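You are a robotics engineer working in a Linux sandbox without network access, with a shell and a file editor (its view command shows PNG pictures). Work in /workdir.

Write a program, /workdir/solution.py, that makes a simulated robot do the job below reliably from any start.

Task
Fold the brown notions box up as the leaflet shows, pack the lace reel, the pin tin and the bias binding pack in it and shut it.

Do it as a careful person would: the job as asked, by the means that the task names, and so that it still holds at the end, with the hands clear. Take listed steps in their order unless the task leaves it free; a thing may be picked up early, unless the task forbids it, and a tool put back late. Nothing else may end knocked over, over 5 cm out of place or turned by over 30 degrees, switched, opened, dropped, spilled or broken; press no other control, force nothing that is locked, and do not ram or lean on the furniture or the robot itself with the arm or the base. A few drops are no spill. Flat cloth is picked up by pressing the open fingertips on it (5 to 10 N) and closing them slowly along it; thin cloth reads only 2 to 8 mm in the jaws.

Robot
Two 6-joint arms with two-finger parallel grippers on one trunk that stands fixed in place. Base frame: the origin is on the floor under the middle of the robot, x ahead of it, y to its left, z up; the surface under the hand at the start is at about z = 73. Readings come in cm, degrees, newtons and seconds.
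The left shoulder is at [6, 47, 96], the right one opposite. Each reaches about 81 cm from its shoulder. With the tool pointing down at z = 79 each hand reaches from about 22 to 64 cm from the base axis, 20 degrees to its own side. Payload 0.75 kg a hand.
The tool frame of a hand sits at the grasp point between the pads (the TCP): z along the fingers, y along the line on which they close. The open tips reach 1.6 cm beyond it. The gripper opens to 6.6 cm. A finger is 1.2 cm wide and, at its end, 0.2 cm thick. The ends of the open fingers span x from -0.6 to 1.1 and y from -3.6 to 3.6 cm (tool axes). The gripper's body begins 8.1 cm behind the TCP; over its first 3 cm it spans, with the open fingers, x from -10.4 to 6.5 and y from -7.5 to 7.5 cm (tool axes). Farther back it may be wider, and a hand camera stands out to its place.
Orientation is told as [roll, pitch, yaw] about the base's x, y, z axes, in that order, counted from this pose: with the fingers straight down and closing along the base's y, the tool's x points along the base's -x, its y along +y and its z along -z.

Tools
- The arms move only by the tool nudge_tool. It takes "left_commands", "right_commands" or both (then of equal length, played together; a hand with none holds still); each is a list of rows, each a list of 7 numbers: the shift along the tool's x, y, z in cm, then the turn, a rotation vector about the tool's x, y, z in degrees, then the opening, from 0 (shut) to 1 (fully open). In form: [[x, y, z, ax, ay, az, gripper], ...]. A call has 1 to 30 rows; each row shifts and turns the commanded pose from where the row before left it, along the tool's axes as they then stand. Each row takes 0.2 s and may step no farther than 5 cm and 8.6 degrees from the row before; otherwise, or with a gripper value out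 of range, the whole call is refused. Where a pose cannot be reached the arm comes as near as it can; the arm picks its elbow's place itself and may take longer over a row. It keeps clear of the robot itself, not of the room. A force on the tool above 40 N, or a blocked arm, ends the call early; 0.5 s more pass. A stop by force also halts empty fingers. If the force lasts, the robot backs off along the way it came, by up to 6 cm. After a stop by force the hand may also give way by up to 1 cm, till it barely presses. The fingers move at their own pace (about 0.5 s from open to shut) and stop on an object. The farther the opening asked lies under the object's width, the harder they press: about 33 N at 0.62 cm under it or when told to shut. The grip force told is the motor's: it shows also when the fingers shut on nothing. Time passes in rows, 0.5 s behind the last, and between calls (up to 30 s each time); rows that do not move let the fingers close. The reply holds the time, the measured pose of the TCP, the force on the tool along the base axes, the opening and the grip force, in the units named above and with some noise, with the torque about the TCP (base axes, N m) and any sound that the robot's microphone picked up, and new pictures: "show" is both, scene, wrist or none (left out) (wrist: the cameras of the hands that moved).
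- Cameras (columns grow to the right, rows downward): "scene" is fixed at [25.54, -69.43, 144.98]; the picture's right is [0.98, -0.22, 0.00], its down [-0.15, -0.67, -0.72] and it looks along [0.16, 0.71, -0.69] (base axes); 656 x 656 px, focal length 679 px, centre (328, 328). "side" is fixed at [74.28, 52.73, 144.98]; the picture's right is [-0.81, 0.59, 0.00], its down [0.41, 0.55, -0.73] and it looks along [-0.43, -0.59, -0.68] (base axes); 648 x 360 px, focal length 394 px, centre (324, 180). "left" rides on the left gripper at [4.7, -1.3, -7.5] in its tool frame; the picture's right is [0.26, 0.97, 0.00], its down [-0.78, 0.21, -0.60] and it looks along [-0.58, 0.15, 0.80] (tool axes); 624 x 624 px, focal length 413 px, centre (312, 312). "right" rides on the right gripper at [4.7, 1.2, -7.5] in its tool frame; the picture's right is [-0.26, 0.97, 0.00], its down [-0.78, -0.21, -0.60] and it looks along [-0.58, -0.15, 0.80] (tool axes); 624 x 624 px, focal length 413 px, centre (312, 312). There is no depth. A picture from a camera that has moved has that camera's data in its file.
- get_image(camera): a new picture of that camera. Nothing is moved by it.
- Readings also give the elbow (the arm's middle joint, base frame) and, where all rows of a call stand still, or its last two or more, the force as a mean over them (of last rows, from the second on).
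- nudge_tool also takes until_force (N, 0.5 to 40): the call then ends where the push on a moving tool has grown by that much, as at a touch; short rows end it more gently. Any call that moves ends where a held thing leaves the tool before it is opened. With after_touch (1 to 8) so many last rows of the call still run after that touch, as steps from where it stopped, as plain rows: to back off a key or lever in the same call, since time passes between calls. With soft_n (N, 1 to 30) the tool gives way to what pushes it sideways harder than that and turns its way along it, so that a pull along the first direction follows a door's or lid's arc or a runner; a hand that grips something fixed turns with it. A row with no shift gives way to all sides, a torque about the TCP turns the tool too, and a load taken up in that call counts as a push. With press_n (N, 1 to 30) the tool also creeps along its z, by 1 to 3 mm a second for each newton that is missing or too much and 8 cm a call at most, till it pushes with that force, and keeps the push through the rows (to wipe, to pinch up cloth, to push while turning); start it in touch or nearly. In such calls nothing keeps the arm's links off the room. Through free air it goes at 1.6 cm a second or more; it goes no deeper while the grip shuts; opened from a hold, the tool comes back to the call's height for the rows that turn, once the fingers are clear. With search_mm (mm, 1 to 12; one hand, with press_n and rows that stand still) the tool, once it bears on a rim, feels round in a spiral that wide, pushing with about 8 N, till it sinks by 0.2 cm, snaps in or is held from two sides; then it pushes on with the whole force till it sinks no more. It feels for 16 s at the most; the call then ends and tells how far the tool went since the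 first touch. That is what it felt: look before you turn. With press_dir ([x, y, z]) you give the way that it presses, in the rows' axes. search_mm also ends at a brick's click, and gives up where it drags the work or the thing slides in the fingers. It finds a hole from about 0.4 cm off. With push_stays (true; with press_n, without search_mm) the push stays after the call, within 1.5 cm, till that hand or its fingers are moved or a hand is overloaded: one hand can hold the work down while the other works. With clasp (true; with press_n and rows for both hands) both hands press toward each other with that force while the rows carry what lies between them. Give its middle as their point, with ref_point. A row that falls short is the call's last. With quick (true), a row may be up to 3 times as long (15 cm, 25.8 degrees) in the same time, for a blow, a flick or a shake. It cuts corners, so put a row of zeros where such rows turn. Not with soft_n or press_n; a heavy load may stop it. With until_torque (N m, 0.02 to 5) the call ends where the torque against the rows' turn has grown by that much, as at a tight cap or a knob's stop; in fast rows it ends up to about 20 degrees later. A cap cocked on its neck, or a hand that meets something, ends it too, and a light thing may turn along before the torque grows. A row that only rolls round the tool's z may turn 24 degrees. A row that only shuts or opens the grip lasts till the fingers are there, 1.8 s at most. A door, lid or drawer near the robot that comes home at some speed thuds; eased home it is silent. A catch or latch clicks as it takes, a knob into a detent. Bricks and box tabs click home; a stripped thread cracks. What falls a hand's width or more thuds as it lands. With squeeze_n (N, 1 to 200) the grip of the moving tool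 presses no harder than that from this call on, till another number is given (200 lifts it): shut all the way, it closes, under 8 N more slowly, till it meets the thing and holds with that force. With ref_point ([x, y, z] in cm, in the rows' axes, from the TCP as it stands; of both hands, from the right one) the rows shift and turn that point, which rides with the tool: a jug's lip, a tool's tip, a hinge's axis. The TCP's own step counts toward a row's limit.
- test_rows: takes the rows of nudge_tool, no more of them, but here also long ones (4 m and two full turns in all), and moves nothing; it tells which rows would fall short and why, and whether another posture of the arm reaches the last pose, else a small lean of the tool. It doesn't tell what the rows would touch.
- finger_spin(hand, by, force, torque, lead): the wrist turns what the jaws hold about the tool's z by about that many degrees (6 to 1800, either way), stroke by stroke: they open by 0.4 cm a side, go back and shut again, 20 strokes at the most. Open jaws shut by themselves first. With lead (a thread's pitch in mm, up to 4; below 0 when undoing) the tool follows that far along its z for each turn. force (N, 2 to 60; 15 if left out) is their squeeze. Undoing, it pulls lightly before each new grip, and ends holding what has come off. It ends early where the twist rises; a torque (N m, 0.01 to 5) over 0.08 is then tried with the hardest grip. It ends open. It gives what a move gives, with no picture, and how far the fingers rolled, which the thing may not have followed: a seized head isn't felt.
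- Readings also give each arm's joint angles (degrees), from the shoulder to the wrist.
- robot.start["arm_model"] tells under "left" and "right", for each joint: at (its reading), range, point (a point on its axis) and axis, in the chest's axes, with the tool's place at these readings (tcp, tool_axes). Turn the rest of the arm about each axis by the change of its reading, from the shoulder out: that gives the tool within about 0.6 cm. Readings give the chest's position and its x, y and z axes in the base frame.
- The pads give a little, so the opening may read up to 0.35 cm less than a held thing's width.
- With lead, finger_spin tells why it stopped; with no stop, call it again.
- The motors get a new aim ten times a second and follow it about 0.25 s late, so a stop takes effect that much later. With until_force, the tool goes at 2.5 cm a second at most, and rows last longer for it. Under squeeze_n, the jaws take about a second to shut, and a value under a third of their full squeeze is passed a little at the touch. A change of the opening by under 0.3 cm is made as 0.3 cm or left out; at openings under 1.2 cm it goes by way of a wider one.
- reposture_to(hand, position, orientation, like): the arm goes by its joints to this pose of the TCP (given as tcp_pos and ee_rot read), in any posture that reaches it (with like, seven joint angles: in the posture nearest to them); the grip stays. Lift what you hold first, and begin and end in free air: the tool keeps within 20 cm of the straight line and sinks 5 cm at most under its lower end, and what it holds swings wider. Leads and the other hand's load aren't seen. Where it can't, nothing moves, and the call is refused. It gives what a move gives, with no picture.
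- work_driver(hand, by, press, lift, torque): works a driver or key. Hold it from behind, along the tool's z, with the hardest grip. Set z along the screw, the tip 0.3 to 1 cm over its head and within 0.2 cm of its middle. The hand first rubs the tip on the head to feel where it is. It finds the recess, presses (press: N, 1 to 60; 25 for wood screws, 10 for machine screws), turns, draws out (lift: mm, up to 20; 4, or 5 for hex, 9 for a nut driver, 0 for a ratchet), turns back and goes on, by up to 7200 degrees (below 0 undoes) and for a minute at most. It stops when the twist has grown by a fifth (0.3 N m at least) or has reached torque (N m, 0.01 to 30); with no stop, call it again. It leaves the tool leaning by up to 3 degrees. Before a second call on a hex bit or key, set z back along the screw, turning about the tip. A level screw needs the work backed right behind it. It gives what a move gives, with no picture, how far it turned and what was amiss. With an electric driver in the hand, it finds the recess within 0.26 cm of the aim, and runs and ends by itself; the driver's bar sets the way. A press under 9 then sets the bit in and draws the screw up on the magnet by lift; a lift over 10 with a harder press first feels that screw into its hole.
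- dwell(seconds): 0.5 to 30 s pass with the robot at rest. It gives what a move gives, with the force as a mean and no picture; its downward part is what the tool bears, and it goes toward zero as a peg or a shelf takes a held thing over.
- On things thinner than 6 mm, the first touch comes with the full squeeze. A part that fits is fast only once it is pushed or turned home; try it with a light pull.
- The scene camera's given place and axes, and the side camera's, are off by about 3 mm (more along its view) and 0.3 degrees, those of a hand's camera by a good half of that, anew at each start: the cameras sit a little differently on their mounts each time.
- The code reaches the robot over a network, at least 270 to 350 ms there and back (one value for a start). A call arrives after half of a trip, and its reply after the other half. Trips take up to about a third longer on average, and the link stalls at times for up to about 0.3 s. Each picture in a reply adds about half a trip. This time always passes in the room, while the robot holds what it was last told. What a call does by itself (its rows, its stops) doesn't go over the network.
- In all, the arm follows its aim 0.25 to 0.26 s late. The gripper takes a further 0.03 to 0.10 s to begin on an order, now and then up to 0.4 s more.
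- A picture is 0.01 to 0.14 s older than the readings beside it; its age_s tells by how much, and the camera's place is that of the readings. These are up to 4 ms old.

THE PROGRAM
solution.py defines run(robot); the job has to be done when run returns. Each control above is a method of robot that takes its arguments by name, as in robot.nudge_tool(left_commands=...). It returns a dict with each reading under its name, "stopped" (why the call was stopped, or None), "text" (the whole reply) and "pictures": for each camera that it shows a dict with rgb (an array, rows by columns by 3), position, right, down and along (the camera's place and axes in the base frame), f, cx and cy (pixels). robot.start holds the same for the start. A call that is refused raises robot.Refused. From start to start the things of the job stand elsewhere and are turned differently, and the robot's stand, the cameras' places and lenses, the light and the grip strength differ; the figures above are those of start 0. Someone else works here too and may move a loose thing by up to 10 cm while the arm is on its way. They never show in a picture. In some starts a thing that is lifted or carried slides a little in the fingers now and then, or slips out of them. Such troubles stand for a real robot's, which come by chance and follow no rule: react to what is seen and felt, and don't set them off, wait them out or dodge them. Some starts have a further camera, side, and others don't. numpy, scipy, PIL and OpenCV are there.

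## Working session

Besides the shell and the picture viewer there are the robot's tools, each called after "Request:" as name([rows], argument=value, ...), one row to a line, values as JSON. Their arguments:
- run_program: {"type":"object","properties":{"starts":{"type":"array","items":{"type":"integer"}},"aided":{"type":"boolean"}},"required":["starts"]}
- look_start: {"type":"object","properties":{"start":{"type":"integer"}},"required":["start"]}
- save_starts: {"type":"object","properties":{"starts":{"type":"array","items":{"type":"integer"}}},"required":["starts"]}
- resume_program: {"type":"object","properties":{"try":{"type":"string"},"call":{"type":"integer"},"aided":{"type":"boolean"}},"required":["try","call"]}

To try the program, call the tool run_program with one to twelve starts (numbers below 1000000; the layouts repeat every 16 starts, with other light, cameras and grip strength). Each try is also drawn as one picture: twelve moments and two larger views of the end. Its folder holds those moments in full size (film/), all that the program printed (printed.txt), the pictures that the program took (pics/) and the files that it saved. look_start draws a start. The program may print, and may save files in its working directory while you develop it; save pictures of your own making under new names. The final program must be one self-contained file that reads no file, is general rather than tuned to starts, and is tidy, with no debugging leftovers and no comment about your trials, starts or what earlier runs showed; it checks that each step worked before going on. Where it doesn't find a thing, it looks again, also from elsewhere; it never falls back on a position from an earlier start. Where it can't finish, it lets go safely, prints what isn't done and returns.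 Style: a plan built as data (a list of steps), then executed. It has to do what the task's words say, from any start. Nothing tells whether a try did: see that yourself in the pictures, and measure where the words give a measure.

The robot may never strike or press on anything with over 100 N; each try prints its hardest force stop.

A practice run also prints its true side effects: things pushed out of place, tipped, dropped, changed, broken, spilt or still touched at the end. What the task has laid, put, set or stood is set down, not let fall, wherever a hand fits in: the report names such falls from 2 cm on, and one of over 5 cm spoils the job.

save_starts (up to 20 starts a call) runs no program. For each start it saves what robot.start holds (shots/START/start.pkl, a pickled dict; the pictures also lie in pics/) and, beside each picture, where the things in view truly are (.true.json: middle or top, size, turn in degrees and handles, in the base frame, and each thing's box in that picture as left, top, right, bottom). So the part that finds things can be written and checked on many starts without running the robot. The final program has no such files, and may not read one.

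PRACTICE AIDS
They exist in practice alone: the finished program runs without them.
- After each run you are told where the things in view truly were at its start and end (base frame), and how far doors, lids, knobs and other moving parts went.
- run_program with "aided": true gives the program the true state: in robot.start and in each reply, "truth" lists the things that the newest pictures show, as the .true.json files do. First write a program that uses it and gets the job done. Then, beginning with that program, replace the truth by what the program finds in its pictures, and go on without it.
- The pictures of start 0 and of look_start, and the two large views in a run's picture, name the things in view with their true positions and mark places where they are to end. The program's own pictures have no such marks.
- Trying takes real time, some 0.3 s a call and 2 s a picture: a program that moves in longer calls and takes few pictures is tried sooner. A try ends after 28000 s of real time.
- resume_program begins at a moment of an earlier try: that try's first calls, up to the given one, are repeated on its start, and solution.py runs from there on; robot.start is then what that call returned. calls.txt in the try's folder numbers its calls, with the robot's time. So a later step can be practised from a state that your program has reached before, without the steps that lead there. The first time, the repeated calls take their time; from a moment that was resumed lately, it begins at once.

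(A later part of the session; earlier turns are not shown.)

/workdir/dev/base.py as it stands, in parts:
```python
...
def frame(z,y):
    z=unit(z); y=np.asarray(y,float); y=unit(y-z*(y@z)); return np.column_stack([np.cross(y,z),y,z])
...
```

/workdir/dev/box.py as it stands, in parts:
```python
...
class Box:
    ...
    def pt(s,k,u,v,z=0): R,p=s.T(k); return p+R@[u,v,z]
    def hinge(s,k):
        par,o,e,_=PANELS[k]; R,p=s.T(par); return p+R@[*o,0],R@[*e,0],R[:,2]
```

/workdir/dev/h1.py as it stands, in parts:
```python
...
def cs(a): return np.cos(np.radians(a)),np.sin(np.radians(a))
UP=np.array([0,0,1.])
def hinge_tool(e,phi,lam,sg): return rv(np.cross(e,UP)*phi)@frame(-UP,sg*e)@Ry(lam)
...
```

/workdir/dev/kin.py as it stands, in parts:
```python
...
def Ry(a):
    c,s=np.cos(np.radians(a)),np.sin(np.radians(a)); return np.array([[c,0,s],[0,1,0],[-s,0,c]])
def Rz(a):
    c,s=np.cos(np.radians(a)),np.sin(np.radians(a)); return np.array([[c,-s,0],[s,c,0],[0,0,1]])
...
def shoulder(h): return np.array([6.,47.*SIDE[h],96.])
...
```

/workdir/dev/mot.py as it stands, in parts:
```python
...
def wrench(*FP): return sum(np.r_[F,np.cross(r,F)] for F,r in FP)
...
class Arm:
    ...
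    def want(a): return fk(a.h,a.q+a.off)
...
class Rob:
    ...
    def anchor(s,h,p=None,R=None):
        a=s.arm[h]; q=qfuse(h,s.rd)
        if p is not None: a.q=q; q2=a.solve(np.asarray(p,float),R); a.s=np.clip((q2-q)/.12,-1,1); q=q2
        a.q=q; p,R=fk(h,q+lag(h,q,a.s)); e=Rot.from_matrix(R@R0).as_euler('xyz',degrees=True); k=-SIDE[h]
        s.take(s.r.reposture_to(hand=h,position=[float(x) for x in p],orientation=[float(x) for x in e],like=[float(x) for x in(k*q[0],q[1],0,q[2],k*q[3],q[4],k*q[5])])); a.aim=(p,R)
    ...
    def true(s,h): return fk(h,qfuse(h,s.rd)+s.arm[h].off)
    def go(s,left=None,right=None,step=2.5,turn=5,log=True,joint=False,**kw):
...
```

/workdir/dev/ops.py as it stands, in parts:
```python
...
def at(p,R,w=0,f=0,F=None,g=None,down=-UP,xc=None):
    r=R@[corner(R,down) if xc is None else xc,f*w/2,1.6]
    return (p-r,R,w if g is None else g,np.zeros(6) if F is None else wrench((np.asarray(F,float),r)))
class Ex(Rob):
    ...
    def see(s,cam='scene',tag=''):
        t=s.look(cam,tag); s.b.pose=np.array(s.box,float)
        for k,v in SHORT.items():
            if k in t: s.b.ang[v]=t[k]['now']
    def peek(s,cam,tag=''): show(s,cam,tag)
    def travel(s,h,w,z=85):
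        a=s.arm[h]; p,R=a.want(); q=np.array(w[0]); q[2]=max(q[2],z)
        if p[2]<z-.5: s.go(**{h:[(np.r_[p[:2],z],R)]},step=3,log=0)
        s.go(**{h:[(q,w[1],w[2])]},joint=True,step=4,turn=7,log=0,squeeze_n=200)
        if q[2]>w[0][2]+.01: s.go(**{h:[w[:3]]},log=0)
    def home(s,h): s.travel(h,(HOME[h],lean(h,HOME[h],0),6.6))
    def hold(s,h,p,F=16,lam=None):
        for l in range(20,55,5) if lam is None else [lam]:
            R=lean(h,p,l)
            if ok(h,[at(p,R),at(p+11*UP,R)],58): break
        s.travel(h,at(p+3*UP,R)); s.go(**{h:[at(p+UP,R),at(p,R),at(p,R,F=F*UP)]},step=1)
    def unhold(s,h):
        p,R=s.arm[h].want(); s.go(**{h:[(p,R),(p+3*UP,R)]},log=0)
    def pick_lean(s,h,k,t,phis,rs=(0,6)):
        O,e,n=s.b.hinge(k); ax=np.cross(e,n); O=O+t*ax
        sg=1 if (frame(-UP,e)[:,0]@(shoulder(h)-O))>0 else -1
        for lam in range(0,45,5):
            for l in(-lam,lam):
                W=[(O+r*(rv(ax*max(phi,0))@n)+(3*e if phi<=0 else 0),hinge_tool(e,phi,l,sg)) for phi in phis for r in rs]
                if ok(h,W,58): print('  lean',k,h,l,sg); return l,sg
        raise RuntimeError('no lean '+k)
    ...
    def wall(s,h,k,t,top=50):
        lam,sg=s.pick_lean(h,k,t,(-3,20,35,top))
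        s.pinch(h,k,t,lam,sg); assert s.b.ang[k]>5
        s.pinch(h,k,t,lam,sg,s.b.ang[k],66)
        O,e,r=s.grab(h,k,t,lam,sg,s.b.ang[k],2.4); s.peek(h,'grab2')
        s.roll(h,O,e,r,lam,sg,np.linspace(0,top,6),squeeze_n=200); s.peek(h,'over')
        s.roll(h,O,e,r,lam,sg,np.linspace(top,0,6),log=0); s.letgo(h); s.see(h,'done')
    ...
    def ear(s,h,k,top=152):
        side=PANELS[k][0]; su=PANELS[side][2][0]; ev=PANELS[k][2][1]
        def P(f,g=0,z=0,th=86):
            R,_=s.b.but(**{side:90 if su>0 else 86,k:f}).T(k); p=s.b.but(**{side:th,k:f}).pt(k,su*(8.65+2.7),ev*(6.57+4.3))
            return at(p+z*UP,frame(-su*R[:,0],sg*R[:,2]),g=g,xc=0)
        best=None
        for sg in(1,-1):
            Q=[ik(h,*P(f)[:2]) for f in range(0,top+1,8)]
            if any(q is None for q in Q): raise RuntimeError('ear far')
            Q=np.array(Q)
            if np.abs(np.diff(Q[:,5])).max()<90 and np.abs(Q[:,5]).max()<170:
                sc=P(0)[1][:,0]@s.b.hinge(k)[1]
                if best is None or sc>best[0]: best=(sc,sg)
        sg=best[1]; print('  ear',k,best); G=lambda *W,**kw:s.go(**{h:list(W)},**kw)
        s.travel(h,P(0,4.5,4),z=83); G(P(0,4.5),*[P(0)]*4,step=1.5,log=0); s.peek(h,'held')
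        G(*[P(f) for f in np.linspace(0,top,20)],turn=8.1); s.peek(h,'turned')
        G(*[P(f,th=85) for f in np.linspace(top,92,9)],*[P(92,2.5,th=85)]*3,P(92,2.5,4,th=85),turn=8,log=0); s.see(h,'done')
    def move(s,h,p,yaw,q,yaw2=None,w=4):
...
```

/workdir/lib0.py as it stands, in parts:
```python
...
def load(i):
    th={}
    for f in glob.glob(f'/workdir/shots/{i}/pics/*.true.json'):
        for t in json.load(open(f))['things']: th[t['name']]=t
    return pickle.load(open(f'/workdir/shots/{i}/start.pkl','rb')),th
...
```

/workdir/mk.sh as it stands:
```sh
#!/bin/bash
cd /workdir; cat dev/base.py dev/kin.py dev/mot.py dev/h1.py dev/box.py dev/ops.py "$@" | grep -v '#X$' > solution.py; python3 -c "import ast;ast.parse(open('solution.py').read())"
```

View /workdir/tmp/leaf.png

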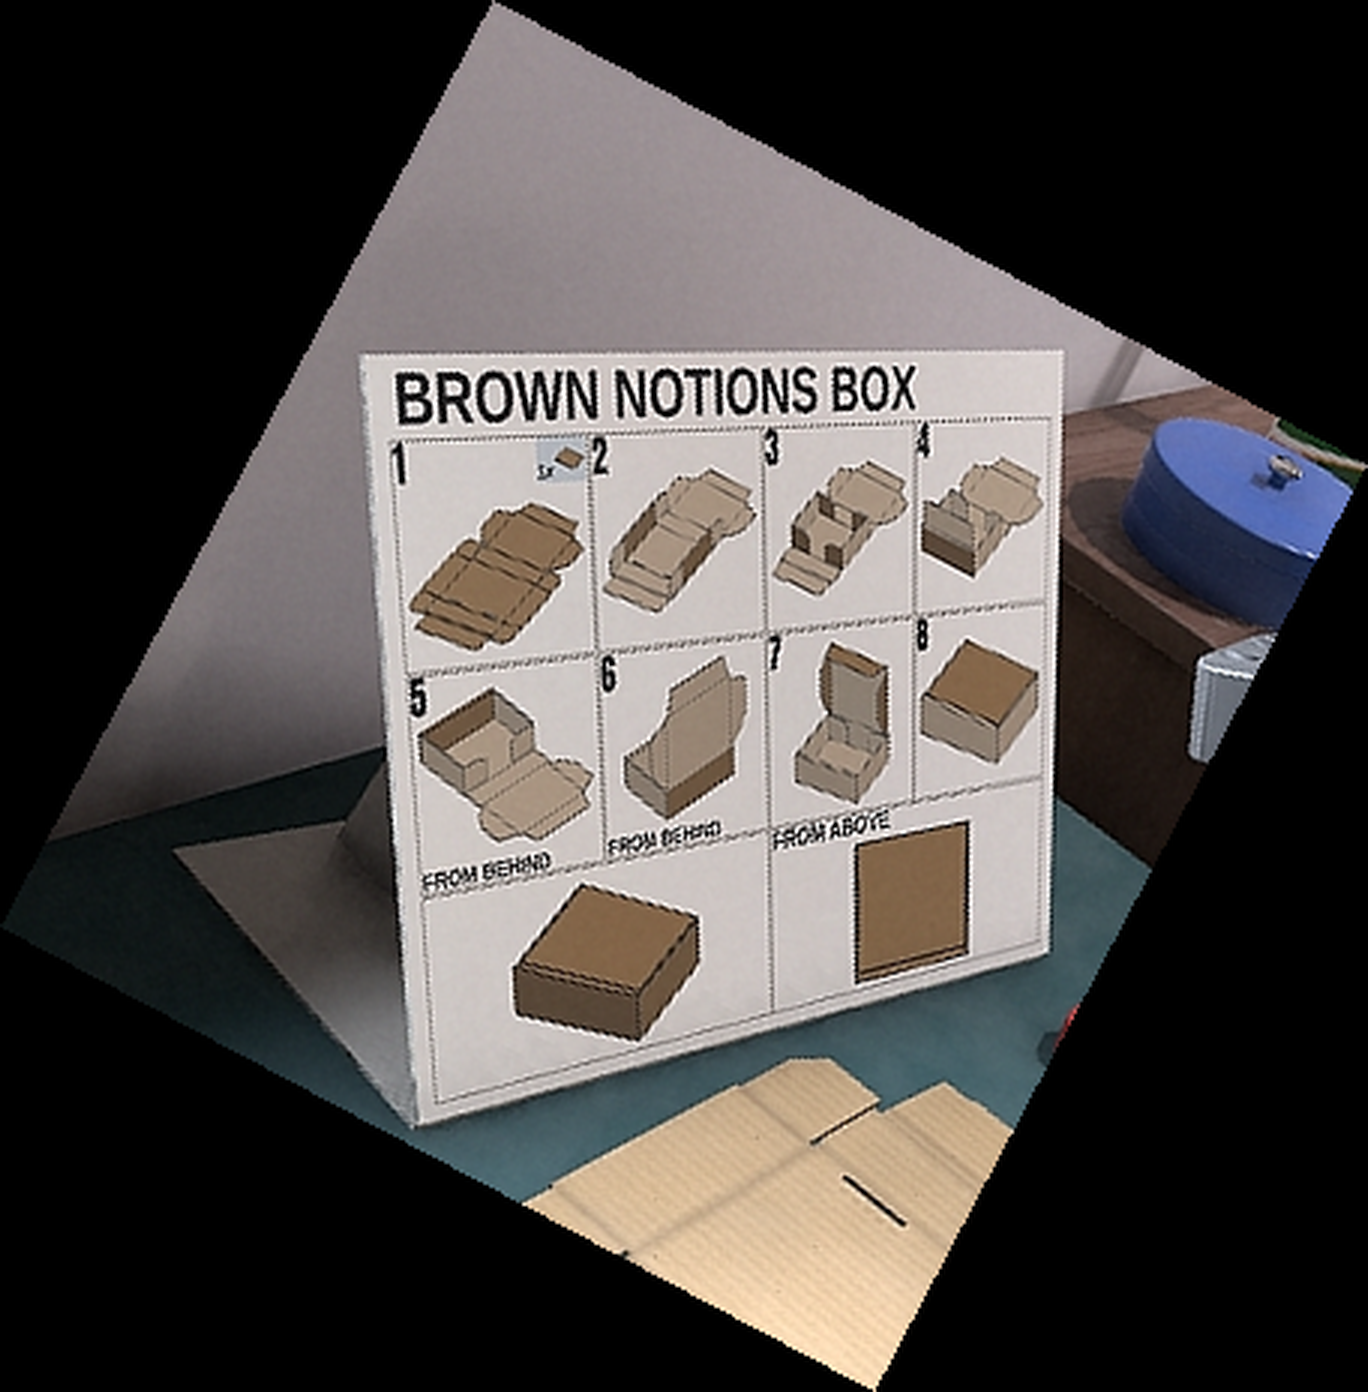

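```bash
cd /workdir && ls runs/062_start9 runs/062_start9/film runs/062_start9/pics | tail -40; cat runs/062_start9/printed.txt | tail -20; python3 -c "
import json,glob
f=glob.glob('shots/9/pics/*scene*.true.json')[0]
print(json.dumps(json.load(open(f)))[:6000])"
```

```text
runs/062_start9:
calls.txt
film
film.png
pics
printed.txt
solution.py

runs/062_start9/film:
00_345s.png
01_345s.png
02_363s.png
03_363s.png
04_363s.png
05_383s.png
06_383s.png
07_403s.png
08_403s.png
09_403s.png
10_404s.png
11_404s.png

runs/062_start9/pics:
271_right.json
271_right.png
278_right.json
278_right.png
280_right.json
280_right.png
282_right.json
282_right.png
284_right.json
284_right.png
286_right.json
286_right.png
289_right.json
289_right.png
292_scene.json
292_scene.png
#4 t=383 r e=[ 0.02  0.08 -0.05] er=[-0.1  0.   0.2] F=[1. 0. 4.] w=1.51 g=0.1
   TXT ['heard: click, click']
#5 t=385 r e=[ 0.02  0.26 -0.36] er=[ 0.  -0.2  0.2] F=[-2. -2. 11.] w=1.56 g=1.5
{'stopped': None, 'time_s': 385.1, 'heard': 'click, click'}
   8 [6] [39.2, -18.0, 73.1] 0.0 0 LS=89 RS=89 LF=91 RF=91 FW=90 WT=80 IW=99
#7 t=388 r e=[ 0.04  0.28 -0.37] er=[ 0.1 -0.3  0.2] F=[-4. -3. 14.] w=1.59 g=1.8
{'stopped': None, 'time_s': 387.6}
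   14 [8] [39.2, -18.0, 73.1] 0.0 0 LS=89 RS=89 LF=91 RF=91 FW=91 WT=80 IW=99
#9 t=390 r e=[ 0.07  0.3  -0.44] er=[ 0.1 -0.4  0.3] F=[-5. -4. 22.] w=1.61 g=3.3
{'stopped': None, 'time_s': 390.1}
   20 [10] [39.2, -18.0, 73.1] 0.0 0 LS=89 RS=89 LF=90 RF=90 FW=91 WT=87 IW=92
#11 t=393 r e=[ 0.1   0.3  -0.47] er=[ 0.2 -0.5  0.3] F=[-5. -4. 30.] w=1.66 g=4.4
{'stopped': None, 'time_s': 392.6}
   25 [12] [39.2, -18.0, 73.1] 0.0 0 LS=89 RS=89 LF=90 RF=90 FW=91 WT=90 IW=90
#13 t=395 r e=[ 0.15  0.3  -0.47] er=[ 0.3 -0.6  0.3] F=[-8. -6. 35.] w=1.69 g=5.3
{'stopped': None, 'time_s': 395.1}
   30 [14] [39.3, -18.0, 73.1] 0.0 0 LS=89 RS=89 LF=90 RF=90 FW=91 WT=90 IW=89
#15 t=397 r e=[-0.1   0.07 -1.92] er=[-0.3  0.2  0.4] F=[ 0.  0. -7.] w=6.6 g=0.1
    [17] [38.2, -18.1, 73.2] -2.0 0 RS=89 LF=90 RF=90 FW=89 WT=90 IW=89
    [20] [38.2, -18.1, 73.2] -2.0 0 LS=89 RS=89 LF=90 LB=-8 RB=-7 WT=90
{"time_s": 0.0, "things": [{"name": "brown notions box", "centre": [44.6, -11.6, 73.1], "size": [17.3, 13.8, 0.3], "yaw": 3.0, "tilt": 0, "foot_top_z": [73.0, 73.3], "box": [263, 284, 466, 406]}, {"name": "lace reel", "centre": [44.2, 34.4, 73.9], "size": [5.2, 5.2, 1.8], "yaw": -4.0, "tilt": 0, "foot_top_z": [73.0, 74.8], "box": [222, 124, 259, 153]}, {"name": "brown notions box inside", "top": [44.6, -11.4, 73.3], "size": [14.6, 10.1], "yaw": 3.0}, {"name": "pin tin", "centre": [34.6, -34.6, 73.9], "size": [5.0, 5.0, 1.8], "yaw": 95.0, "tilt": 0, "foot_top_z": [73.0, 74.8], "box": [324, 501, 384, 562]}, {"name": "bias binding pack", "centre": [32.8, 25.2, 73.8], "size": [6.8, 4.0, 1.7], "yaw": -43.0, "tilt": 0, "foot_top_z": [73.0, 74.7], "box": [147, 168, 206, 200]}, {"name": "brown notions box left front ear", "centre": [34.0, -21.6, 73.1], "handles": [[35.0, -23.8, 73.1]], "moves": "turns",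 "axis": [-1.0, -0.04, 0.0], "pivot": [33.8, -18.7, 73.1], "now": -0.0, "shut_open": [90.0, 0.0], "box": [265, 404, 330, 458]}, {"name": "brown notions box left side", "centre": [33.5, -12.1, 73.1], "moves": "turns", "axis": [-0.04, 1.0, 0.0], "pivot": [36.0, -12.0, 73.1], "now": 0.0, "shut_open": [90.0, 0.0], "box": [222, 323, 309, 418]}, {"name": "brown notions box front wall", "centre": [45.0, -20.9, 73.1], "moves": "turns", "axis": [-1.0, -0.04, 0.0], "pivot": [44.9, -18.5, 73.1], "now": -0.0, "shut_open": [90.0, 0.0], "box": [310, 359, 491, 442]}, {"name": "brown notions box wall top", "centre": [45.1, -23.6, 73.1], "moves": "turns", "axis": [-1.0, -0.04, 0.0], "pivot": [45.1, -23.3, 73.1], "now": -0.0, "shut_open": [90.0, 0.0], "box": [333, 390, 490, 444]}, {"name": "brown notions box inner wall", "centre": [45.3, -26.3, 73.1], "handles": [[45.3, -27.9, 73.1]], "moves": "turns", "axis": [-1.0, -0.04, 0.0], "pivot": [45.1, -24.0, 73.1], "now": 0.0, "shut_open": [90.0, 0.0], "box": [335, 394, 513, 480]}, {"name": "brown notions box lid flap", "centre": [43.4, 14.9, 73.1], "handles": [[43.4, 16.1, 73.1]], "moves": "turns", "axis": [1.0, 0.04, 0.0], "pivot": [43.5, 12.9, 73.1], "now": 0.0, "shut_open": [90.0, 0.0], "box": [222, 195, 337, 234]}, {"name": "brown notions box left back ear", "centre": [33.1, -2.8, 73.1], "handles": [[34.0, -0.7, 73.1]], "moves": "turns", "axis": [1.0, 0.04, 0.0], "pivot": [33.2, -5.5, 73.1], "now": 0.0, "shut_open": [90.0, 0.0], "box": [214, 294, 261, 333]}, {"name": "brown notions box back wall", "centre": [44.2, -2.3, 73.1], "moves": "turns", "axis": [1.0, 0.04, 0.0], "pivot": [44.3, -4.7, 73.1], "now": -0.0, "shut_open": [90.0, 0.0], "box": [249, 261, 405, 321]}, {"name": "brown notions box left lid wing", "centre": [33.8, 6.4, 73.1], "handles":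 [[32.3, 7.4, 73.1]], "moves": "turns", "axis": [-0.04, 1.0, 0.0], "pivot": [35.6, 6.2, 73.1], "now": 0.0, "shut_open": [90.0, 0.0], "box": [193, 238, 251, 294]}, {"name": "brown notions box lid", "centre": [43.8, 6.5, 73.1], "moves": "turns", "axis": [1.0, 0.04, 0.0], "pivot": [44.1, 0.1, 73.1], "now": -0.0, "shut_open": [90.0, 0.0], "box": [218, 207, 384, 294]}, {"name": "brown notions box right front ear", "centre": [56.1, -20.6, 73.1], "handles": [[55.7, -22.9, 73.1]], "moves": "turns", "axis": [-1.0, -0.04, 0.0], "pivot": [56.0, -17.7, 73.1], "now": -0.0, "shut_open": [90.0, 0.0], "box": [467, 346, 525, 396]}]}
```

```bash
cd /workdir && cat dev/fit0.py dev/fitlib.py dev/an3.py; tail -5 runs/062_start9/calls.txt; cat runs/062_start9/calls.txt | wc -l
```

```text
import numpy as np,cv2,pickle,sys
from scipy.spatial.transform import Rotation as Rot
from scipy.optimize import least_squares
from scipy.ndimage import map_coordinates
from PIL import Image
np.set_printoptions(precision=2, suppress=True, linewidth=200)
HALF=[(6.6,28.5),(7.7,24.5),(8.2,24.5),(8.2,23.7),(12.2,22.2),(12.2,16.5),(11.4,14.8),(10.4,13.4),(9.3,12.5),(8.2,12.1),(8.2,11.7),(8.8,11.7),(8.8,12),(12.3,12),(13.3,10.1),(13.3,6.6),(13.45,6.6),(13.45,-6.6),(13.3,-6.6),(13.3,-10.5),(12.3,-12.5),(8.8,-12.5),(8.8,-11.7),(8.3,-11.7),(8.1,-17.1),(6.6,-17.1),(6.4,-17.4),(3.2,-17.4),(3,-17.1)]
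def outline(H):
    H=np.array(H); return np.vstack([H,(H*[-1,1])[::-1]])
def samples(O,ds=.3):
    P=[];N=[];I=[]
    for i,(a,b) in enumerate(zip(O,np.roll(O,-1,0))):
        L=np.linalg.norm(b-a)
        if L<.9: continue
        for t in np.arange(.3,L-.25,ds):
            P.append(a+(b-a)*t/L); d=(b-a)/L; N.append([-d[1],d[0]]); I.append(i)
    return np.array(P),np.array(N),np.array(I)
def camT(c):
    R=np.column_stack([c['right'],c['down'],c['along']]); return np.array(c['position'],float),Rot.from_matrix(R).as_matrix()
def pr(c,p,R,P):
    d=(P-p)@R; return d[...,:2]/d[...,2:]*c['f']+[c['cx']-.5,c['cy']-.5]
def cardness(rgb):
    a=cv2.GaussianBlur(rgb.astype(np.float32),(0,0),.7)
    return (a[...,0]-a[...,1]*.5-a[...,2]*.5)/(a.sum(2)/3+20)
def fit(c,ctr,yaw,H=HALF,z=73.2):
    P,N,I=samples(outline(H)); B=Rot.from_euler('z',yaw,degrees=True).as_matrix()
    W=np.c_[P,np.zeros(len(P))]@B.T+[ctr[0],ctr[1],z]; WN=np.c_[N,np.zeros(len(P))]@B.T
    p0,R0=camT(c); x=np.zeros(6); C=cardness(c['rgb']); G=cv2.GaussianBlur(c['rgb'].astype(np.float32),(0,0),.7)
    def T(x): return p0+x[:3],Rot.from_rotvec(x[3:],degrees=True).as_matrix()@R0
    for rad in(40,25,12,6,4,3):
        q=pr(c,*T(x),W); n=pr(c,*T(x),W+.05*WN)-q; n/=np.linalg.norm(n,axis=1)[:,None]
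        s=np.arange(-rad-5,rad+5.01,.5); S=q[:,None]+n[:,None]*s[None,:,None]
        sm=lambda A:map_coordinates(A,[S[...,1],S[...,0]],order=1,cval=np.nan)
        v=sm(C); gr=sm(G[...,1]-G[...,0]); r=sm(G[...,0])
        k=np.arange(10,len(s)-10); sc=(r[:,k-1]-r[:,k+1]); good=(v[:,k-8]>.05)&(gr[:,k+9]>4)
        sc=np.where(good,np.nan_to_num(sc),0); j=sc.argmax(1); ok=sc.max(1)>5
        e=q+n*s[k][j][:,None]
        f=lambda x:np.r_[((pr(c,*T(x),W[ok])-e[ok])*n[ok]).sum(1),x[:3]/3,x[3:]/8]
        x=least_squares(f,x,loss='cauchy',f_scale=max(.7,rad/6)).x
    res=f(x)[:-6]
    return x,T(x),ok,res,I
if __name__=='__main__':
    L=pickle.load(open('runs/003_start4/log.pkl','rb')); ims=[]; out=[]
    for d in L[1:]:
        h=list(d['pictures'])[0]; c=d['pictures'][h]
        x,(p,R),ok,res,I=fit(c,[48.43,-3.0],1.2)
        p0,R0=camT(c); tcp=np.array(d[h+'_tcp_pos']); dt=p+R@R0.T@(tcp-p0)-tcp
        print(h,np.array(d[h+'_joint angles']),'dtcp',dt,'drot',x[3:],ok.sum(),np.round(np.median(abs(res)),2))
        out.append((h,c,p,R,ok.sum(),np.median(abs(res))))
        im=c['rgb'].copy(); O=outline(HALF); B=Rot.from_euler('z',1.2,degrees=True).as_matrix()
        q=pr(c,p,R,np.c_[O,np.zeros(len(O))]@B.T+[48.43,-3,73.2]); cv2.polylines(im,[np.int32(q*16)],True,(255,0,255),1,cv2.LINE_AA,4); ims.append(cv2.resize(im,(312,312),interpolation=cv2.INTER_AREA))
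    Image.fromarray(np.vstack([np.hstack(ims[i:i+6]) for i in(0,6,12)])).save('tmp/a.png'); pickle.dump(out,open('tmp/fits.pkl','wb'))
from scipy.optimize import least_squares
from scipy.ndimage import map_coordinates
np.set_printoptions(precision=2, suppress=True, linewidth=200)
HALF=[(6.6,28.5),(7.7,24.5),(8.2,24.5),(8.2,23.7),(12.2,22.2),(12.2,16.5),(11.4,14.8),(10.4,13.4),(9.3,12.5),(8.2,12.1),(8.2,11.7),(8.8,11.7),(8.8,12),(12.3,12),(13.3,10.1),(13.3,6.6),(13.45,6.6),(13.45,-6.6),(13.3,-6.6),(13.3,-10.5),(12.3,-12.5),(8.8,-12.5),(8.8,-11.7),(8.3,-11.7),(8.1,-17.1),(6.6,-17.1),(6.4,-17.4),(3.2,-17.4),(3,-17.1)]
def outline(H):
    H=np.array(H); return np.vstack([H,(H*[-1,1])[::-1]])
def samples(O,ds=.3):
    P=[];N=[];I=[]
    for i,(a,b) in enumerate(zip(O,np.roll(O,-1,0))):
        L=np.linalg.norm(b-a)
        if L<.9: continue
        for t in np.arange(.3,L-.25,ds):
            P.append(a+(b-a)*t/L); d=(b-a)/L; N.append([-d[1],d[0]]); I.append(i)
    return np.array(P),np.array(N),np.array(I)
def camT(c):
    R=np.column_stack([c['right'],c['down'],c['along']]); return np.array(c['position'],float),Rot.from_matrix(R).as_matrix()
def pr(c,p,R,P):
    d=(P-p)@R; return d[...,:2]/d[...,2:]*c['f']+[c['cx']-.5,c['cy']-.5]
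def cardness(rgb):
    a=cv2.GaussianBlur(rgb.astype(np.float32),(0,0),.7)
    return (a[...,0]-a[...,1]*.5-a[...,2]*.5)/(a.sum(2)/3+20)
def fit(c,ctr,yaw,H=HALF,z=73.2):
    P,N,I=samples(outline(H)); B=Rot.from_euler('z',yaw,degrees=True).as_matrix()
    W=np.c_[P,np.zeros(len(P))]@B.T+[ctr[0],ctr[1],z]; WN=np.c_[N,np.zeros(len(P))]@B.T
    p0,R0=camT(c); x=np.zeros(6); C=cardness(c['rgb']); G=cv2.GaussianBlur(c['rgb'].astype(np.float32),(0,0),.7)
    def T(x): return p0+x[:3],Rot.from_rotvec(x[3:],degrees=True).as_matrix()@R0
    for rad in(40,25,12,6,4,3):
        q=pr(c,*T(x),W); n=pr(c,*T(x),W+.05*WN)-q; n/=np.linalg.norm(n,axis=1)[:,None]
        s=np.arange(-rad-5,rad+5.01,.5); S=q[:,None]+n[:,None]*s[None,:,None]
        sm=lambda A:map_coordinates(A,[S[...,1],S[...,0]],order=1,cval=np.nan)
        v=sm(C); gr=sm(G[...,1]-G[...,0]); r=sm(G[...,0])
        k=np.arange(10,len(s)-10); sc=(r[:,k-1]-r[:,k+1]); good=(v[:,k-8]>.05)&(gr[:,k+9]>4)
        sc=np.where(good,np.nan_to_num(sc),0); j=sc.argmax(1); ok=sc.max(1)>5
        e=q+n*s[k][j][:,None]
        f=lambda x:np.r_[((pr(c,*T(x),W[ok])-e[ok])*n[ok]).sum(1),x[:3]/3,x[3:]/8]
        x=least_squares(f,x,loss='cauchy',f_scale=max(.7,rad/6)).x
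    res=f(x)[:-6]
    return x,T(x),ok,res,I
import sys;sys.path.insert(0,'dev')
from kin import *;from base import *;from fit0 import *
D=pickle.load(open('tmp/D.pkl','rb'))
def edges(d,H,rad=3):
    c=d['im'];P,N,I=samples(outline(H),.25);B=Rz(d['box'][2])
    W=np.c_[P,np.zeros(len(P))]@B.T+[*d['box'][:2],73.3];WN=np.c_[N,np.zeros(len(P))]@B.T
    q=pr(c,d['p'],d['R'],W);T=np.cross(WN,[0,0,1]);t=pr(c,d['p'],d['R'],W+.05*T)-q;n0=pr(c,d['p'],d['R'],W+.05*WN)-q
    n=np.c_[t[:,1],-t[:,0]];n/=np.linalg.norm(n,axis=1)[:,None];n*=np.sign((n*n0).sum(1))[:,None]
    G=cv2.GaussianBlur(c['rgb'].astype(np.float32),(0,0),.6)
    s=np.arange(-rad-6,rad+6.01,.25);S=q[:,None]+n[:,None]*s[None,:,None]
    sm=lambda A:map_coordinates(A,[S[...,1],S[...,0]],order=1,cval=np.nan)
    r=sm(G[...,0]);g=sm(G[...,1]);bl=sm(G[...,2]);k=np.arange(24,len(s)-24)
    gr=np.nan_to_num(r[:,k-2]-r[:,k+2]);ok=(r[:,8]-bl[:,8]>10)&(g[:,-1]-r[:,-1]>6)&(gr.max(1)>12)&(((W-d['p'])@d['R'])[:,2]>3)
    w=np.clip(gr-.5*gr.max(1)[:,None],0,None);off=(w*s[k]).sum(1)/(w.sum(1)+1e-9)
    return P[ok],N[ok],I[ok],W[ok],WN[ok],(q+n*off[:,None])[ok],n[ok]
H=np.array(HALF);nH=len(H);O=outline(H);delta=np.zeros(nH*2)
def eid(I): return np.where(I<nH-1,I,np.where(I==nH-1,nH-1,np.where(I==2*nH-1,nH,2*nH-2-I)))
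for it in range(4):
    A=[];Y=[]
    for d in D:
        P,N,I,W,WN,e,n=edges(d,H);E=eid(I);W2=W+WN*delta[E][:,None];c=d['im']
        f=lambda x:((pr(c,d['p']+x[:3],rv(x[3:])@d['R'],W2)-e)*n).sum(1)
        r=least_squares(f,np.zeros(6),loss='cauchy',f_scale=.3);x=r.x;res=f(x)
        d['p']=d['p']+x[:3];d['R']=rv(x[3:])@d['R'];d['med']=np.median(abs(res));d['obs']=(W2,e,n,res)
        J=np.array([(f(np.eye(6)[k]*1e-4+x*0)-f(x*0))/1e-4 for k in range(6)]).T
        g=((pr(c,d['p'],d['R'],W2+.01*WN)-pr(c,d['p'],d['R'],W2))*n).sum(1)/.01
        M=np.zeros((len(E),2*nH));M[np.arange(len(E)),E]=g;w=1/np.sqrt(1+(res/.3)**2)
        J*=w[:,None];M*=w[:,None];Q=np.linalg.qr(J)[0];A.append(M-Q@(Q.T@M));Y.append(-(res*w-Q@(Q.T@(res*w))))
        d['sd']=np.sqrt(np.diag(np.linalg.inv(J.T@J)))*.3
    A=np.vstack(A+[np.eye(2*nH)*10]);Y=np.concatenate(Y+[-delta*10]);delta+=np.linalg.lstsq(A,Y,rcond=None)[0]
    print(np.median([d['med'] for d in D]))
for i in range(nH+1):
    if abs(delta[i])>1e-4: print(O[i if i<nH else -1],O[(i+1) if i<nH else 0],round(delta[i],3),end=' | ')
pickle.dump(D,open('tmp/D2.pkl','wb'))
print()
# error model
def grav(h,q):
    p,R,P,A=chain(h,q);ms=[(1,(P[1]+P[2])/2,.8),(2,(P[2]+P[4])/2,.7),(4,P[4]+R[:,2]*7,.9)];t=np.zeros(6)
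    for j in range(6):
        for k,c,m in ms:
            if j<=k or k==4: t[j]+=np.cross((c-P[j])/100,[0,0,-9.81*m])@A[j]
    return t
for d in D:
    h=d['h'];d['q']=qread(h,d['rd']);p0,Rc=camT(d['im']);d['T0']=(p0,Rc);d['g']=grav(h,d['q']);d['e']=ik(h,*d['cmd'])-d['q']
def resid(G,x,use):
    out=[]
    for d in G:
        h=d['h'];dq=x[:6].copy()
        if use>0: dq+=x[12:18]*d['g']
        if use>1: dq+=x[18:24]*np.tanh(d['g']/.1)
        p,R=fk(h,d['q']);p2,R2=fk(h,d['q']+dq);p0,Rc=d['T0']
        pc=p2+R2@(R.T@(p0-p)+x[6:9]);Rc2=R2@rv(x[9:12])@R.T@Rc
        W,e,n,res=d['obs'];k=abs(res)<.6
        out.append(((pr(d['im'],pc,Rc2,W[k])-e[k])*n[k]).sum(1)[::4])
    return out
for st in(4,9):
  for h in SIDE:
    G=[d for d in D if d['st']==st and d['h']==h and d['med']<.3]
    for use in(0,1,2):
        r=least_squares(lambda x:np.r_[np.concatenate(resid(G,x,use)),x[:6]/1,x[6:9]/.07,x[9:12]/.07,x[12:]*1],np.zeros(24),loss='soft_l1');x=r.x
        print(st,h,len(G),use,'rms',np.array([np.sqrt(np.mean(a*a)) for a in resid(G,x,use)]).round(1) if use else '','\n   off',x[:6],'cam',x[6:12],'sag',x[12:18],'play',x[18:24])
239 398.4 s reposture_to
240 398.7 s get_image
241 400.1 s nudge_tool
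242 402.9 s nudge_tool
243 403.2 s get_image
243
```

View /workdir/tmp/top.png

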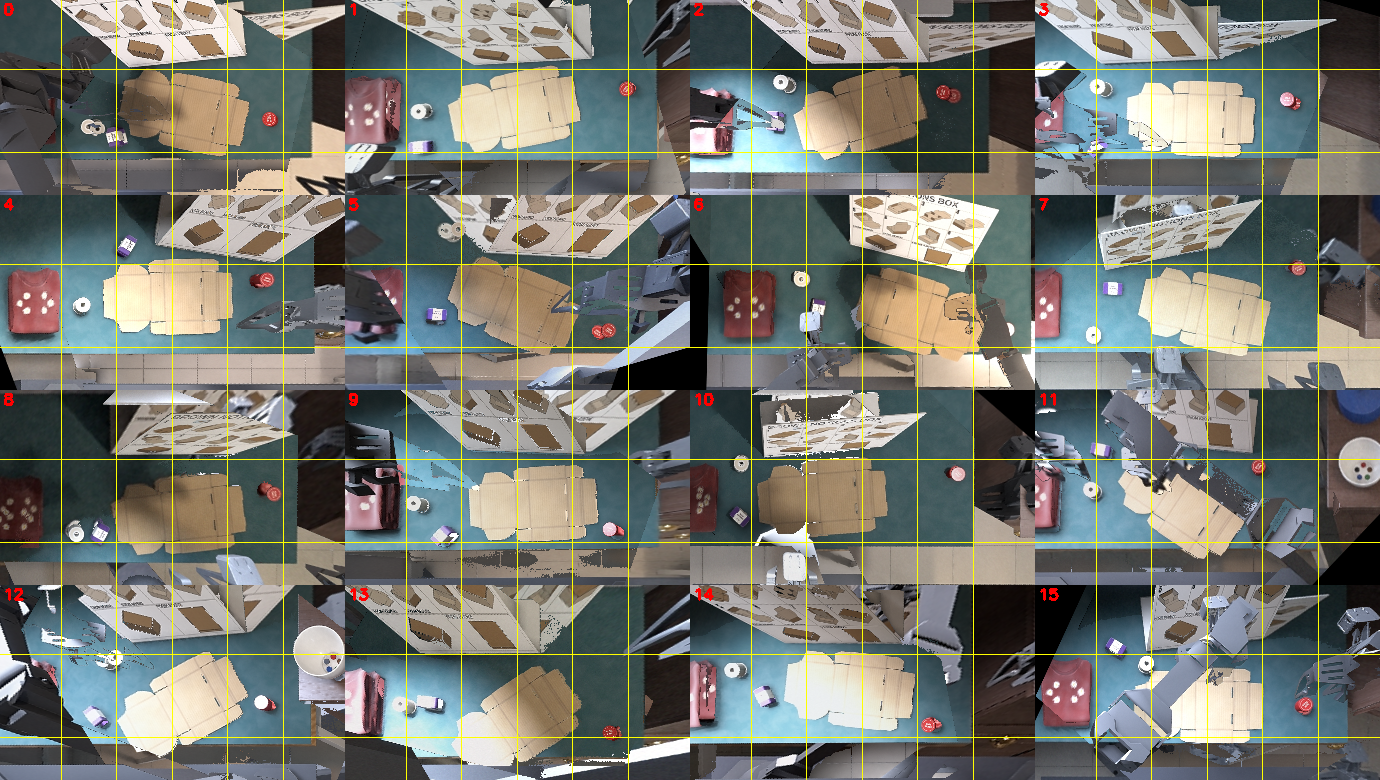

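```bash
cd /workdir && python3 -c "
import json,glob
for s in range(16):
    T={}
    for f in glob.glob(f'shots/{s}/pics/*.true.json'):
        for t in json.load(open(f))['things']: T[t['name']]=t
    print(s,[(k,t.get('centre',t.get('top')),t.get('size'),t.get('yaw')) for k,t in T.items() if not k.startswith(('brown notions box ','lace','pin tin','bias')) and k!='brown notions box'])
"
```

```text
0 []
1 []
2 []
3 []
4 []
5 []
6 []
7 []
8 []
9 []
10 []
11 []
12 []
13 []
14 [('folded red blouse', [46.8, 61.5, 75.7], [18.1, 23.8, 1.8], -89.0)]
15 []
```

```bash
cd /workdir && cat > dev/e31.py <<'E'
def run(robot):
    s=Ex(robot,9,[38.2,-18.1,-2],dict(LS=89,RS=89,LF=90,RF=90,FW=89,WT=90,IW=89,LB=-7,RB=-7),['right'])
    a=s.arm['left']; a.g=0; p,R=a.want(); s.anchor('left',p+4*UP,R)
    s.move('left',np.array([32.8,25.2,73.3]),-43+90,np.array([60,33,73.35]),90,4)
    s.move('left',np.array([44.2,34.4,73.3]),0,np.array([52,41,73.35]),0,5.2)
    s.see('scene')
    s.hold('left',s.b.pt('FL',2,27,.15),12,45)
    for k in('LB','RB'): s.ear('right',k)
    s.unhold('left'); s.home('left'); s.home('right'); s.see()
E
./mk.sh dev/e31.py
```

```text
(no output)
```

Request:
resume_program(try="062_start9", call=243, aided=true)

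```text
start 9: the program crashed; ended at 474 s after 35 calls; force stops 0; side effects: notions box flap is still touched; notions box right back ear is still touched; picture: runs/063_start9/film.png
truly, at the start (base frame, cm): brown notions box middle [44.6, -11.6, 73.1], turned 3.0 degrees; lace reel middle [44.2, 34.4, 73.9], turned -4.0 degrees; brown notions box inside top [44.6, -11.4, 73.3], turned 3.0 degrees; pin tin middle [34.6, -34.6, 73.9], turned 95.0 degrees; bias binding pack middle [32.8, 25.2, 73.8], turned -43.0 degrees; brown notions box left front ear middle [34.0, -21.6, 73.1], turned to -0.0 degrees (shut 90.0, open 0.0); brown notions box left side middle [33.5, -12.1, 73.1], turned to 0.0 degrees (shut 90.0, open 0.0); brown notions box front wall middle [45.0, -20.9, 73.1], turned to -0.0 degrees (shut 90.0, open 0.0); brown notions box wall top middle [45.1, -23.6, 73.1], turned to -0.0 degrees (shut 90.0, open 0.0); brown notions box inner wall middle [45.3, -26.3, 73.1], turned to 0.0 degrees (shut 90.0, open 0.0); brown notions box lid flap middle [43.4, 14.9, 73.1], turned to 0.0 degrees (shut 90.0, open 0.0); brown notions box left back ear middle [33.1, -2.8, 73.1], turned to 0.0 degrees (shut 90.0, open 0.0); brown notions box back wall middle [44.2, -2.3, 73.1], turned to -0.0 degrees (shut 90.0, open 0.0); brown notions box left lid wing middle [33.8, 6.4, 73.1], turned to 0.0 degrees (shut 90.0, open 0.0); brown notions box lid middle [43.8, 6.5, 73.1], turned to -0.0 degrees (shut 90.0, open 0.0); brown notions box right front ear middle [56.1, -20.6, 73.1], turned to -0.0 degrees (shut 90.0, open 0.0)
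truly, at the end (base frame, cm): brown notions box middle [37.6, -18.3, 73.2], turned -4.0 degrees; lace reel middle [52.2, 41.0, 75.5], turned -8.0 degrees; brown notions box inside top [37.6, -18.2, 73.3], turned -4.0 degrees; pin tin middle [55.9, -42.2, 73.9], turned 95.0 degrees; bias binding pack middle [60.3, 32.9, 73.8], turned 0.0 degrees; brown notions box right back ear middle [46.9, -9.7, 75.6], turned to 0.2 degrees (shut 90.0, open 0.0); brown notions box lid flap middle [39.4, 8.1, 73.1], turned to -0.0 degrees (shut 90.0, open 0.0); brown notions box right lid wing middle [48.9, -0.7, 73.2], turned to 0.1 degrees (shut 90.0, open 0.0); brown notions box back wall middle [38.2, -9.0, 73.2], turned to -0.1 degrees (shut 90.0, open 0.0); brown notions box lid middle [38.9, -0.3, 73.1], turned to 0.0 degrees (shut 90.0, open 0.0); brown notions box right side middle [46.3, -18.9, 75.6], turned to 89.5 degrees (shut 90.0, open 0.0); brown notions box left lid wing middle [28.9, 0.7, 73.2], turned to 0.1 degrees (shut 90.0, open 0.0); brown notions box left back ear middle [32.1, -10.9, 75.6], turned to 79.1 degrees (shut 90.0, open 0.0); brown notions box inner wall middle [37.2, -24.5, 75.6], turned to 89.2 degrees (shut 90.0, open 0.0); brown notions box wall top middle [37.1, -24.9, 78.0], turned to 89.9 degrees (shut 90.0, open 0.0); brown notions box front wall middle [37.1, -25.3, 75.6], turned to 89.4 degrees (shut 90.0, open 0.0)
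truly, parts that move: brown notions box left front ear turns from 90 (shut) to 0 (open) degrees: -0 at the start, -0 to 89.6 on the way, 89.6 at the end; brown notions box left side turns from 90 (shut) to 0 (open) degrees: 0 at the start, 0 to 89.6 on the way, 89.1 at the end; brown notions box front wall turns from 90 (shut) to 0 (open) degrees: -0 at the start, -0 to 90.7 on the way, 89.4 at the end; brown notions box wall top turns from 90 (shut) to 0 (open) degrees: -0 at the start, -0 to 89.9 on the way, 89.9 at the end; brown notions box inner wall turns from 90 (shut) to 0 (open) degrees: 0 at the start, 0 to 104.3 on the way, 89.2 at the end; brown notions box lid flap turns from 90 (shut) to 0 (open) degrees: 0 at the start, 0 to 0.1 on the way, -0 at the end; brown notions box left back ear turns from 90 (shut) to 0 (open) degrees: 0 at the start, -7.5 to 148.8 on the way, 79.1 at the end; brown notions box back wall turns from 90 (shut) to 0 (open) degrees: -0 at the start, -0.2 to 0.1 on the way, -0.1 at the end
#6 t=412 l e=[-0.02 -0.01  0.03] er=[-0.1  0.  -0. ] F=[ 3. -3.  4.] w=6.6 g=0.0
#7 t=416 l e=[-0.05  0.17 -0.27] er=[0.2 0.4 0.2] F=[-0.  2. -8.] w=3.95 g=8.4
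#8 t=422 l e=[-0.02  0.08 -0.31] er=[-0.   0.5  0.3] F=[ 0. -1. -6.] w=5.04 g=0.2
    [9] [38.2, -18.0, 73.2] -2.0 0 LS=89 RS=89 LB=-8 FW=89 WT=90 IW=89
#13 t=431 l e=[-0.04 -0.05  0.09] er=[ 0.   0.1 -0.2] F=[0. 0. 4.] w=6.6 g=0.0
#14 t=435 l e=[-0.09 -0.03 -0.05] er=[ 0.1  0.4 -0.2] F=[-1.  0. -7.] w=5.15 g=7.8
#15 t=439 l e=[-0.22  0.1  -0.22] er=[-0.1  0.2 -0.1] F=[-1.  0. -7.] w=6.19 g=0.0
    [16] [38.2, -18.0, 73.2] -2.0 0 LS=89 RS=89 LB=-8 RB=-7 FW=89 WT=90 IW=89
    [17] [38.2, -18.0, 73.2] -2.0 0 LS=89 RS=89 LB=-8 RB=-7 FW=89 WT=90 IW=89
#21 t=448 l e=[-0.17 -0.18  0.17] er=[-0.4  0.1 -0.1] F=[-10.   9.  22.] w=0.0 g=22.3
  ear LB (np.float64(-1.0000000000000002), -1)
   held [25] [37.9, -18.3, 73.1] -3.0 0 LS=89 LB=-3 RB=-7 FW=89 WT=90 IW=89
#26 t=460 r e=[ 0.29 -0.47 -0.11] er=[-0.9  0.1  0.8] F=[ 6.  3. -3.] w=0.21 g=29.8
   turned [27] [37.7, -18.3, 73.1] -4.0 0 LS=90 LF=90 LB=149 FW=89 WT=90 IW=89
   done [29] [37.6, -18.3, 73.2] -4.0 0 LS=89 LB=79 RB=-7 FW=89 WT=90 IW=89
  ear RB (np.float64(1.0), -1)
   held [34] [37.6, -18.3, 73.2] -4.0 0 RS=89 LB=79 FW=89 WT=90 IW=89
Traceback (most recent call last):
  File "solution.py", line 391, in run
    for k in('LB','RB'): s.ear('right',k)
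                         ~~~~~^^^^^^^^^^^
  File "solution.py", line 325, in ear
    G(*[P(f) for f in np.linspace(0,top,20)],turn=8.1); s.peek(h,'turned')
    ~^^^^^^^^^^^^^^^^^^^^^^^^^^^^^^^^^^^^^^^^^^^^^^^^^
  File "solution.py", line 323, in <lambda>
    sg=best[1]; print('  ear',k,best); G=lambda *W,**kw:s.go(**{h:list(W)},**kw)
                                                        ~~~~^^^^^^^^^^^^^^^^^^^^
  File "solution.py", line 155, in go
    r=s.take(s.r.nudge_tool(**{h+'_commands':v for h,v in cm.items()},**kw))
             ~~~~~~~~~~~~~~^^^^^^^^^^^^^^^^^^^^^^^^^^^^^^^^^^^^^^^^^^^^^^^^
Refused: row 2 steps farther than a row can; nothing moved
```

```bash
cd /workdir && sed -i 's/turn=8.1)/turn=7.2)/; s/th=85),turn=8,log/th=85),turn=7.2,log/; s/np.linspace(0,top,20)/np.linspace(0,top,23)/' dev/ops.py && cat > dev/back.py <<'E'
def wallgrip(s,u=0,lam=0,g=0,up=0,b=None):
    b=b or s.b; Q,c=b.T('F'); p=c+Q@[u,-6.55,4.8-2.6]
    R=frame(-UP,Q[:,1])
    if R[:,0]@(shoulder('right')-p)<0: R=R@Rz(180)
    return at(p+up*UP,R@Ry(lam),g=g,xc=0)
def seize(s):
    s.travel('right',wallgrip(s,g=4,up=4),z=84); s.go(right=[wallgrip(s,g=4),*[wallgrip(s)]*4],step=1.5)
def shove(s,pose):
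    b=Box(pose,s.b.ang); w=wallgrip(s,b=b); s.go(right=[wallgrip(s,up=.3),wallgrip(s,b=b,up=.3),w,(*w[:3],wrench((8*UP,0*UP)))],step=1.5); s.b=b; s.see()
E
cat > dev/e32.py <<'E'
def run(robot):
    s=Ex(robot,9,[37.6,-18.3,-4],dict(LS=89,RS=89,LF=90,RF=90,FW=89,WT=90,IW=89,LB=79,RB=-7),['right'])
    s.ear('right','RB')
    a=s.arm['left']; a.g=0; p,R=a.want(); s.anchor('left',p+4*UP,R); s.home('left')
    seize(s); shove(s,[40,0,0])
E
./mk.sh dev/back.py dev/e32.py
```

```text
(no output)
```

Request:
resume_program(try="063_start9", call=272, aided=true)

```text
start 9: the program ran to its end; ended at 505 s after 19 calls; force stops 0; side effects: notions box front is still touched; notions box inner is still touched; picture: runs/064_start9/film.png
truly, at the start (base frame, cm): brown notions box middle [44.6, -11.6, 73.1], turned 3.0 degrees; lace reel middle [44.2, 34.4, 73.9], turned -4.0 degrees; brown notions box inside top [44.6, -11.4, 73.3], turned 3.0 degrees; pin tin middle [34.6, -34.6, 73.9], turned 95.0 degrees; bias binding pack middle [32.8, 25.2, 73.8], turned -43.0 degrees; brown notions box left front ear middle [34.0, -21.6, 73.1], turned to -0.0 degrees (shut 90.0, open 0.0); brown notions box left side middle [33.5, -12.1, 73.1], turned to 0.0 degrees (shut 90.0, open 0.0); brown notions box front wall middle [45.0, -20.9, 73.1], turned to -0.0 degrees (shut 90.0, open 0.0); brown notions box wall top middle [45.1, -23.6, 73.1], turned to -0.0 degrees (shut 90.0, open 0.0); brown notions box inner wall middle [45.3, -26.3, 73.1], turned to 0.0 degrees (shut 90.0, open 0.0); brown notions box lid flap middle [43.4, 14.9, 73.1], turned to 0.0 degrees (shut 90.0, open 0.0); brown notions box left back ear middle [33.1, -2.8, 73.1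], turned to 0.0 degrees (shut 90.0, open 0.0); brown notions box back wall middle [44.2, -2.3, 73.1], turned to -0.0 degrees (shut 90.0, open 0.0); brown notions box left lid wing middle [33.8, 6.4, 73.1], turned to 0.0 degrees (shut 90.0, open 0.0); brown notions box lid middle [43.8, 6.5, 73.1], turned to -0.0 degrees (shut 90.0, open 0.0); brown notions box right front ear middle [56.1, -20.6, 73.1], turned to -0.0 degrees (shut 90.0, open 0.0)
truly, at the end (base frame, cm): brown notions box middle [40.2, 0.1, 73.2], turned 0.0 degrees; lace reel middle [52.2, 41.0, 75.5], turned -8.0 degrees; brown notions box inside top [40.2, 0.2, 73.3], turned 0.0 degrees; pin tin middle [55.9, -42.2, 73.9], turned 95.0 degrees; bias binding pack middle [60.3, 32.9, 73.8], turned 0.0 degrees; brown notions box wall top middle [40.2, -6.5, 78.0], turned to 90.0 degrees (shut 90.0, open 0.0); brown notions box inner wall middle [40.2, -6.2, 75.6], turned to 90.5 degrees (shut 90.0, open 0.0); brown notions box front wall middle [40.2, -6.8, 75.6], turned to 89.6 degrees (shut 90.0, open 0.0); brown notions box left side middle [31.5, 0.1, 75.6], turned to 89.2 degrees (shut 90.0, open 0.0); brown notions box right side middle [48.8, 0.1, 75.6], turned to 90.1 degrees (shut 90.0, open 0.0); brown notions box left back ear middle [34.2, 7.2, 75.6], turned to 78.9 degrees (shut 90.0, open 0.0); brown notions box right back ear middle [46.2, 7.1, 75.5], turned to 81.0 degrees (shut 90.0, open 0.0); brown notions box back wall middle [40.2, 9.4, 73.2], turned to -0.0 degrees (shut 90.0, open 0.0); brown notions box lid middle [40.2, 18.2, 73.2], turned to 0.0 degrees (shut 90.0, open 0.0); brown notions box lid flap middle [40.2, 26.6, 73.2], turned to -0.0 degrees (shut 90.0, open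 0.0); brown notions box left lid wing middle [30.2, 18.5, 73.2], turned to 0.1 degrees (shut 90.0, open 0.0)
truly, parts that move: brown notions box left front ear turns from 90 (shut) to 0 (open) degrees: -0 at the start, -0 to -0 on the way, -0 at the end; brown notions box left side turns from 90 (shut) to 0 (open) degrees: 0 at the start, 0 to 89.6 on the way, 89.2 at the end; brown notions box front wall turns from 90 (shut) to 0 (open) degrees: -0 at the start, -0 to 89.6 on the way, 89.6 at the end; brown notions box wall top turns from 90 (shut) to 0 (open) degrees: -0 at the start, -0 to 90.1 on the way, 90 at the end; brown notions box inner wall turns from 90 (shut) to 0 (open) degrees: 0 at the start, 0 to 90.5 on the way, 90.5 at the end; brown notions box lid flap turns from 90 (shut) to 0 (open) degrees: 0 at the start, 0 to 0.5 on the way, -0 at the end; brown notions box left back ear turns from 90 (shut) to 0 (open) degrees: 0 at the start, -7.5 to 148.8 on the way, 78.9 at the end; brown notions box back wall turns from 90 (shut) to 0 (open) degrees: -0 at the start, -0.7 to 0.1 on the way, -0 at the end
  ear RB (np.float64(1.0), -1)
   held [6] [37.6, -18.3, 73.2] -4.0 0 RS=90 LB=79 RB=1 FW=89 WT=90 IW=89
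#7 t=480 r e=[-0.07  0.05 -0.07] er=[-0.   0.2 -0.2] F=[-9. -6.  3.] w=0.18 g=29.9
   turned [8] [37.6, -18.3, 73.3] -4.0 0 RS=90 LB=79 RB=152 FW=89 WT=90 IW=89 BW=-1
   done [10] [37.6, -18.4, 73.2] -4.0 0 RS=90 RF=90 LB=79 RB=81 WT=90 IW=89
#17 t=500 r e=[-0.19 -0.05 -0.14] er=[-0.1  0.2  0.2] F=[-5. -2.  5.] w=0.83 g=29.9
#18 t=504 r e=[-0.02 -0.01 -0.17] er=[-0.1  0.2 -0.2] F=[ 3.  3. 16.] w=0.83 g=29.5
    [19] [40.2, 0.1, 73.2] 0.0 0 LS=89 RS=90 RF=90 LB=79 RB=81 FW=90 WT=90 IW=90
```

```bash
cd /workdir && cat >> dev/back.py <<'E'
def flatten(s,h,k,F=10,r=3.2):
    O,e,n=s.b.hinge(k); lam,sg=s.pick_lean(h,k,0,(-1,0,1)); R=hinge_tool(e,0,lam,sg)
    def P(th,out=0,F=0,z=0):
        c,sn=cs(th); N=e*sn-n*c; return at(O+r*(e*c+n*sn)+N*(.15+out)+z*UP,R,F=F*N)
    G=lambda *W,**kw:s.go(**{h:list(W)},**kw); th=s.b.ang[k]
    s.travel(h,P(th,1.5,z=3),z=83); G(P(th,1.5),*[P(f,.3,3) for f in(90,105,120,135,150,165)],P(176,0,F),P(176,0,F),step=1,log=0); s.peek(h,'crush')
    G(*[P(f,.3,0) for f in(165,150,135,120,105,90)],P(80,1.5),P(80,1.5,z=3),step=1,log=0); s.see(h,'done')
def hold_right(s):
    a=s.arm['right']; a.g=0
E
cat > dev/e33.py <<'E'
def run(robot):
    s=Ex(robot,9,[40.2,.1,0],dict(LS=89,RS=89,LF=90,RF=90,FW=89,WT=90,IW=89,LB=79,RB=81),['left'])
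    for k in('RW','LW'): s.wall('left',k,0); flatten(s,'left',k)
    s.wall('left','FL',0); s.home('left'); s.see()
E
./mk.sh dev/back.py dev/e33.py
```

```text
(no output)
```

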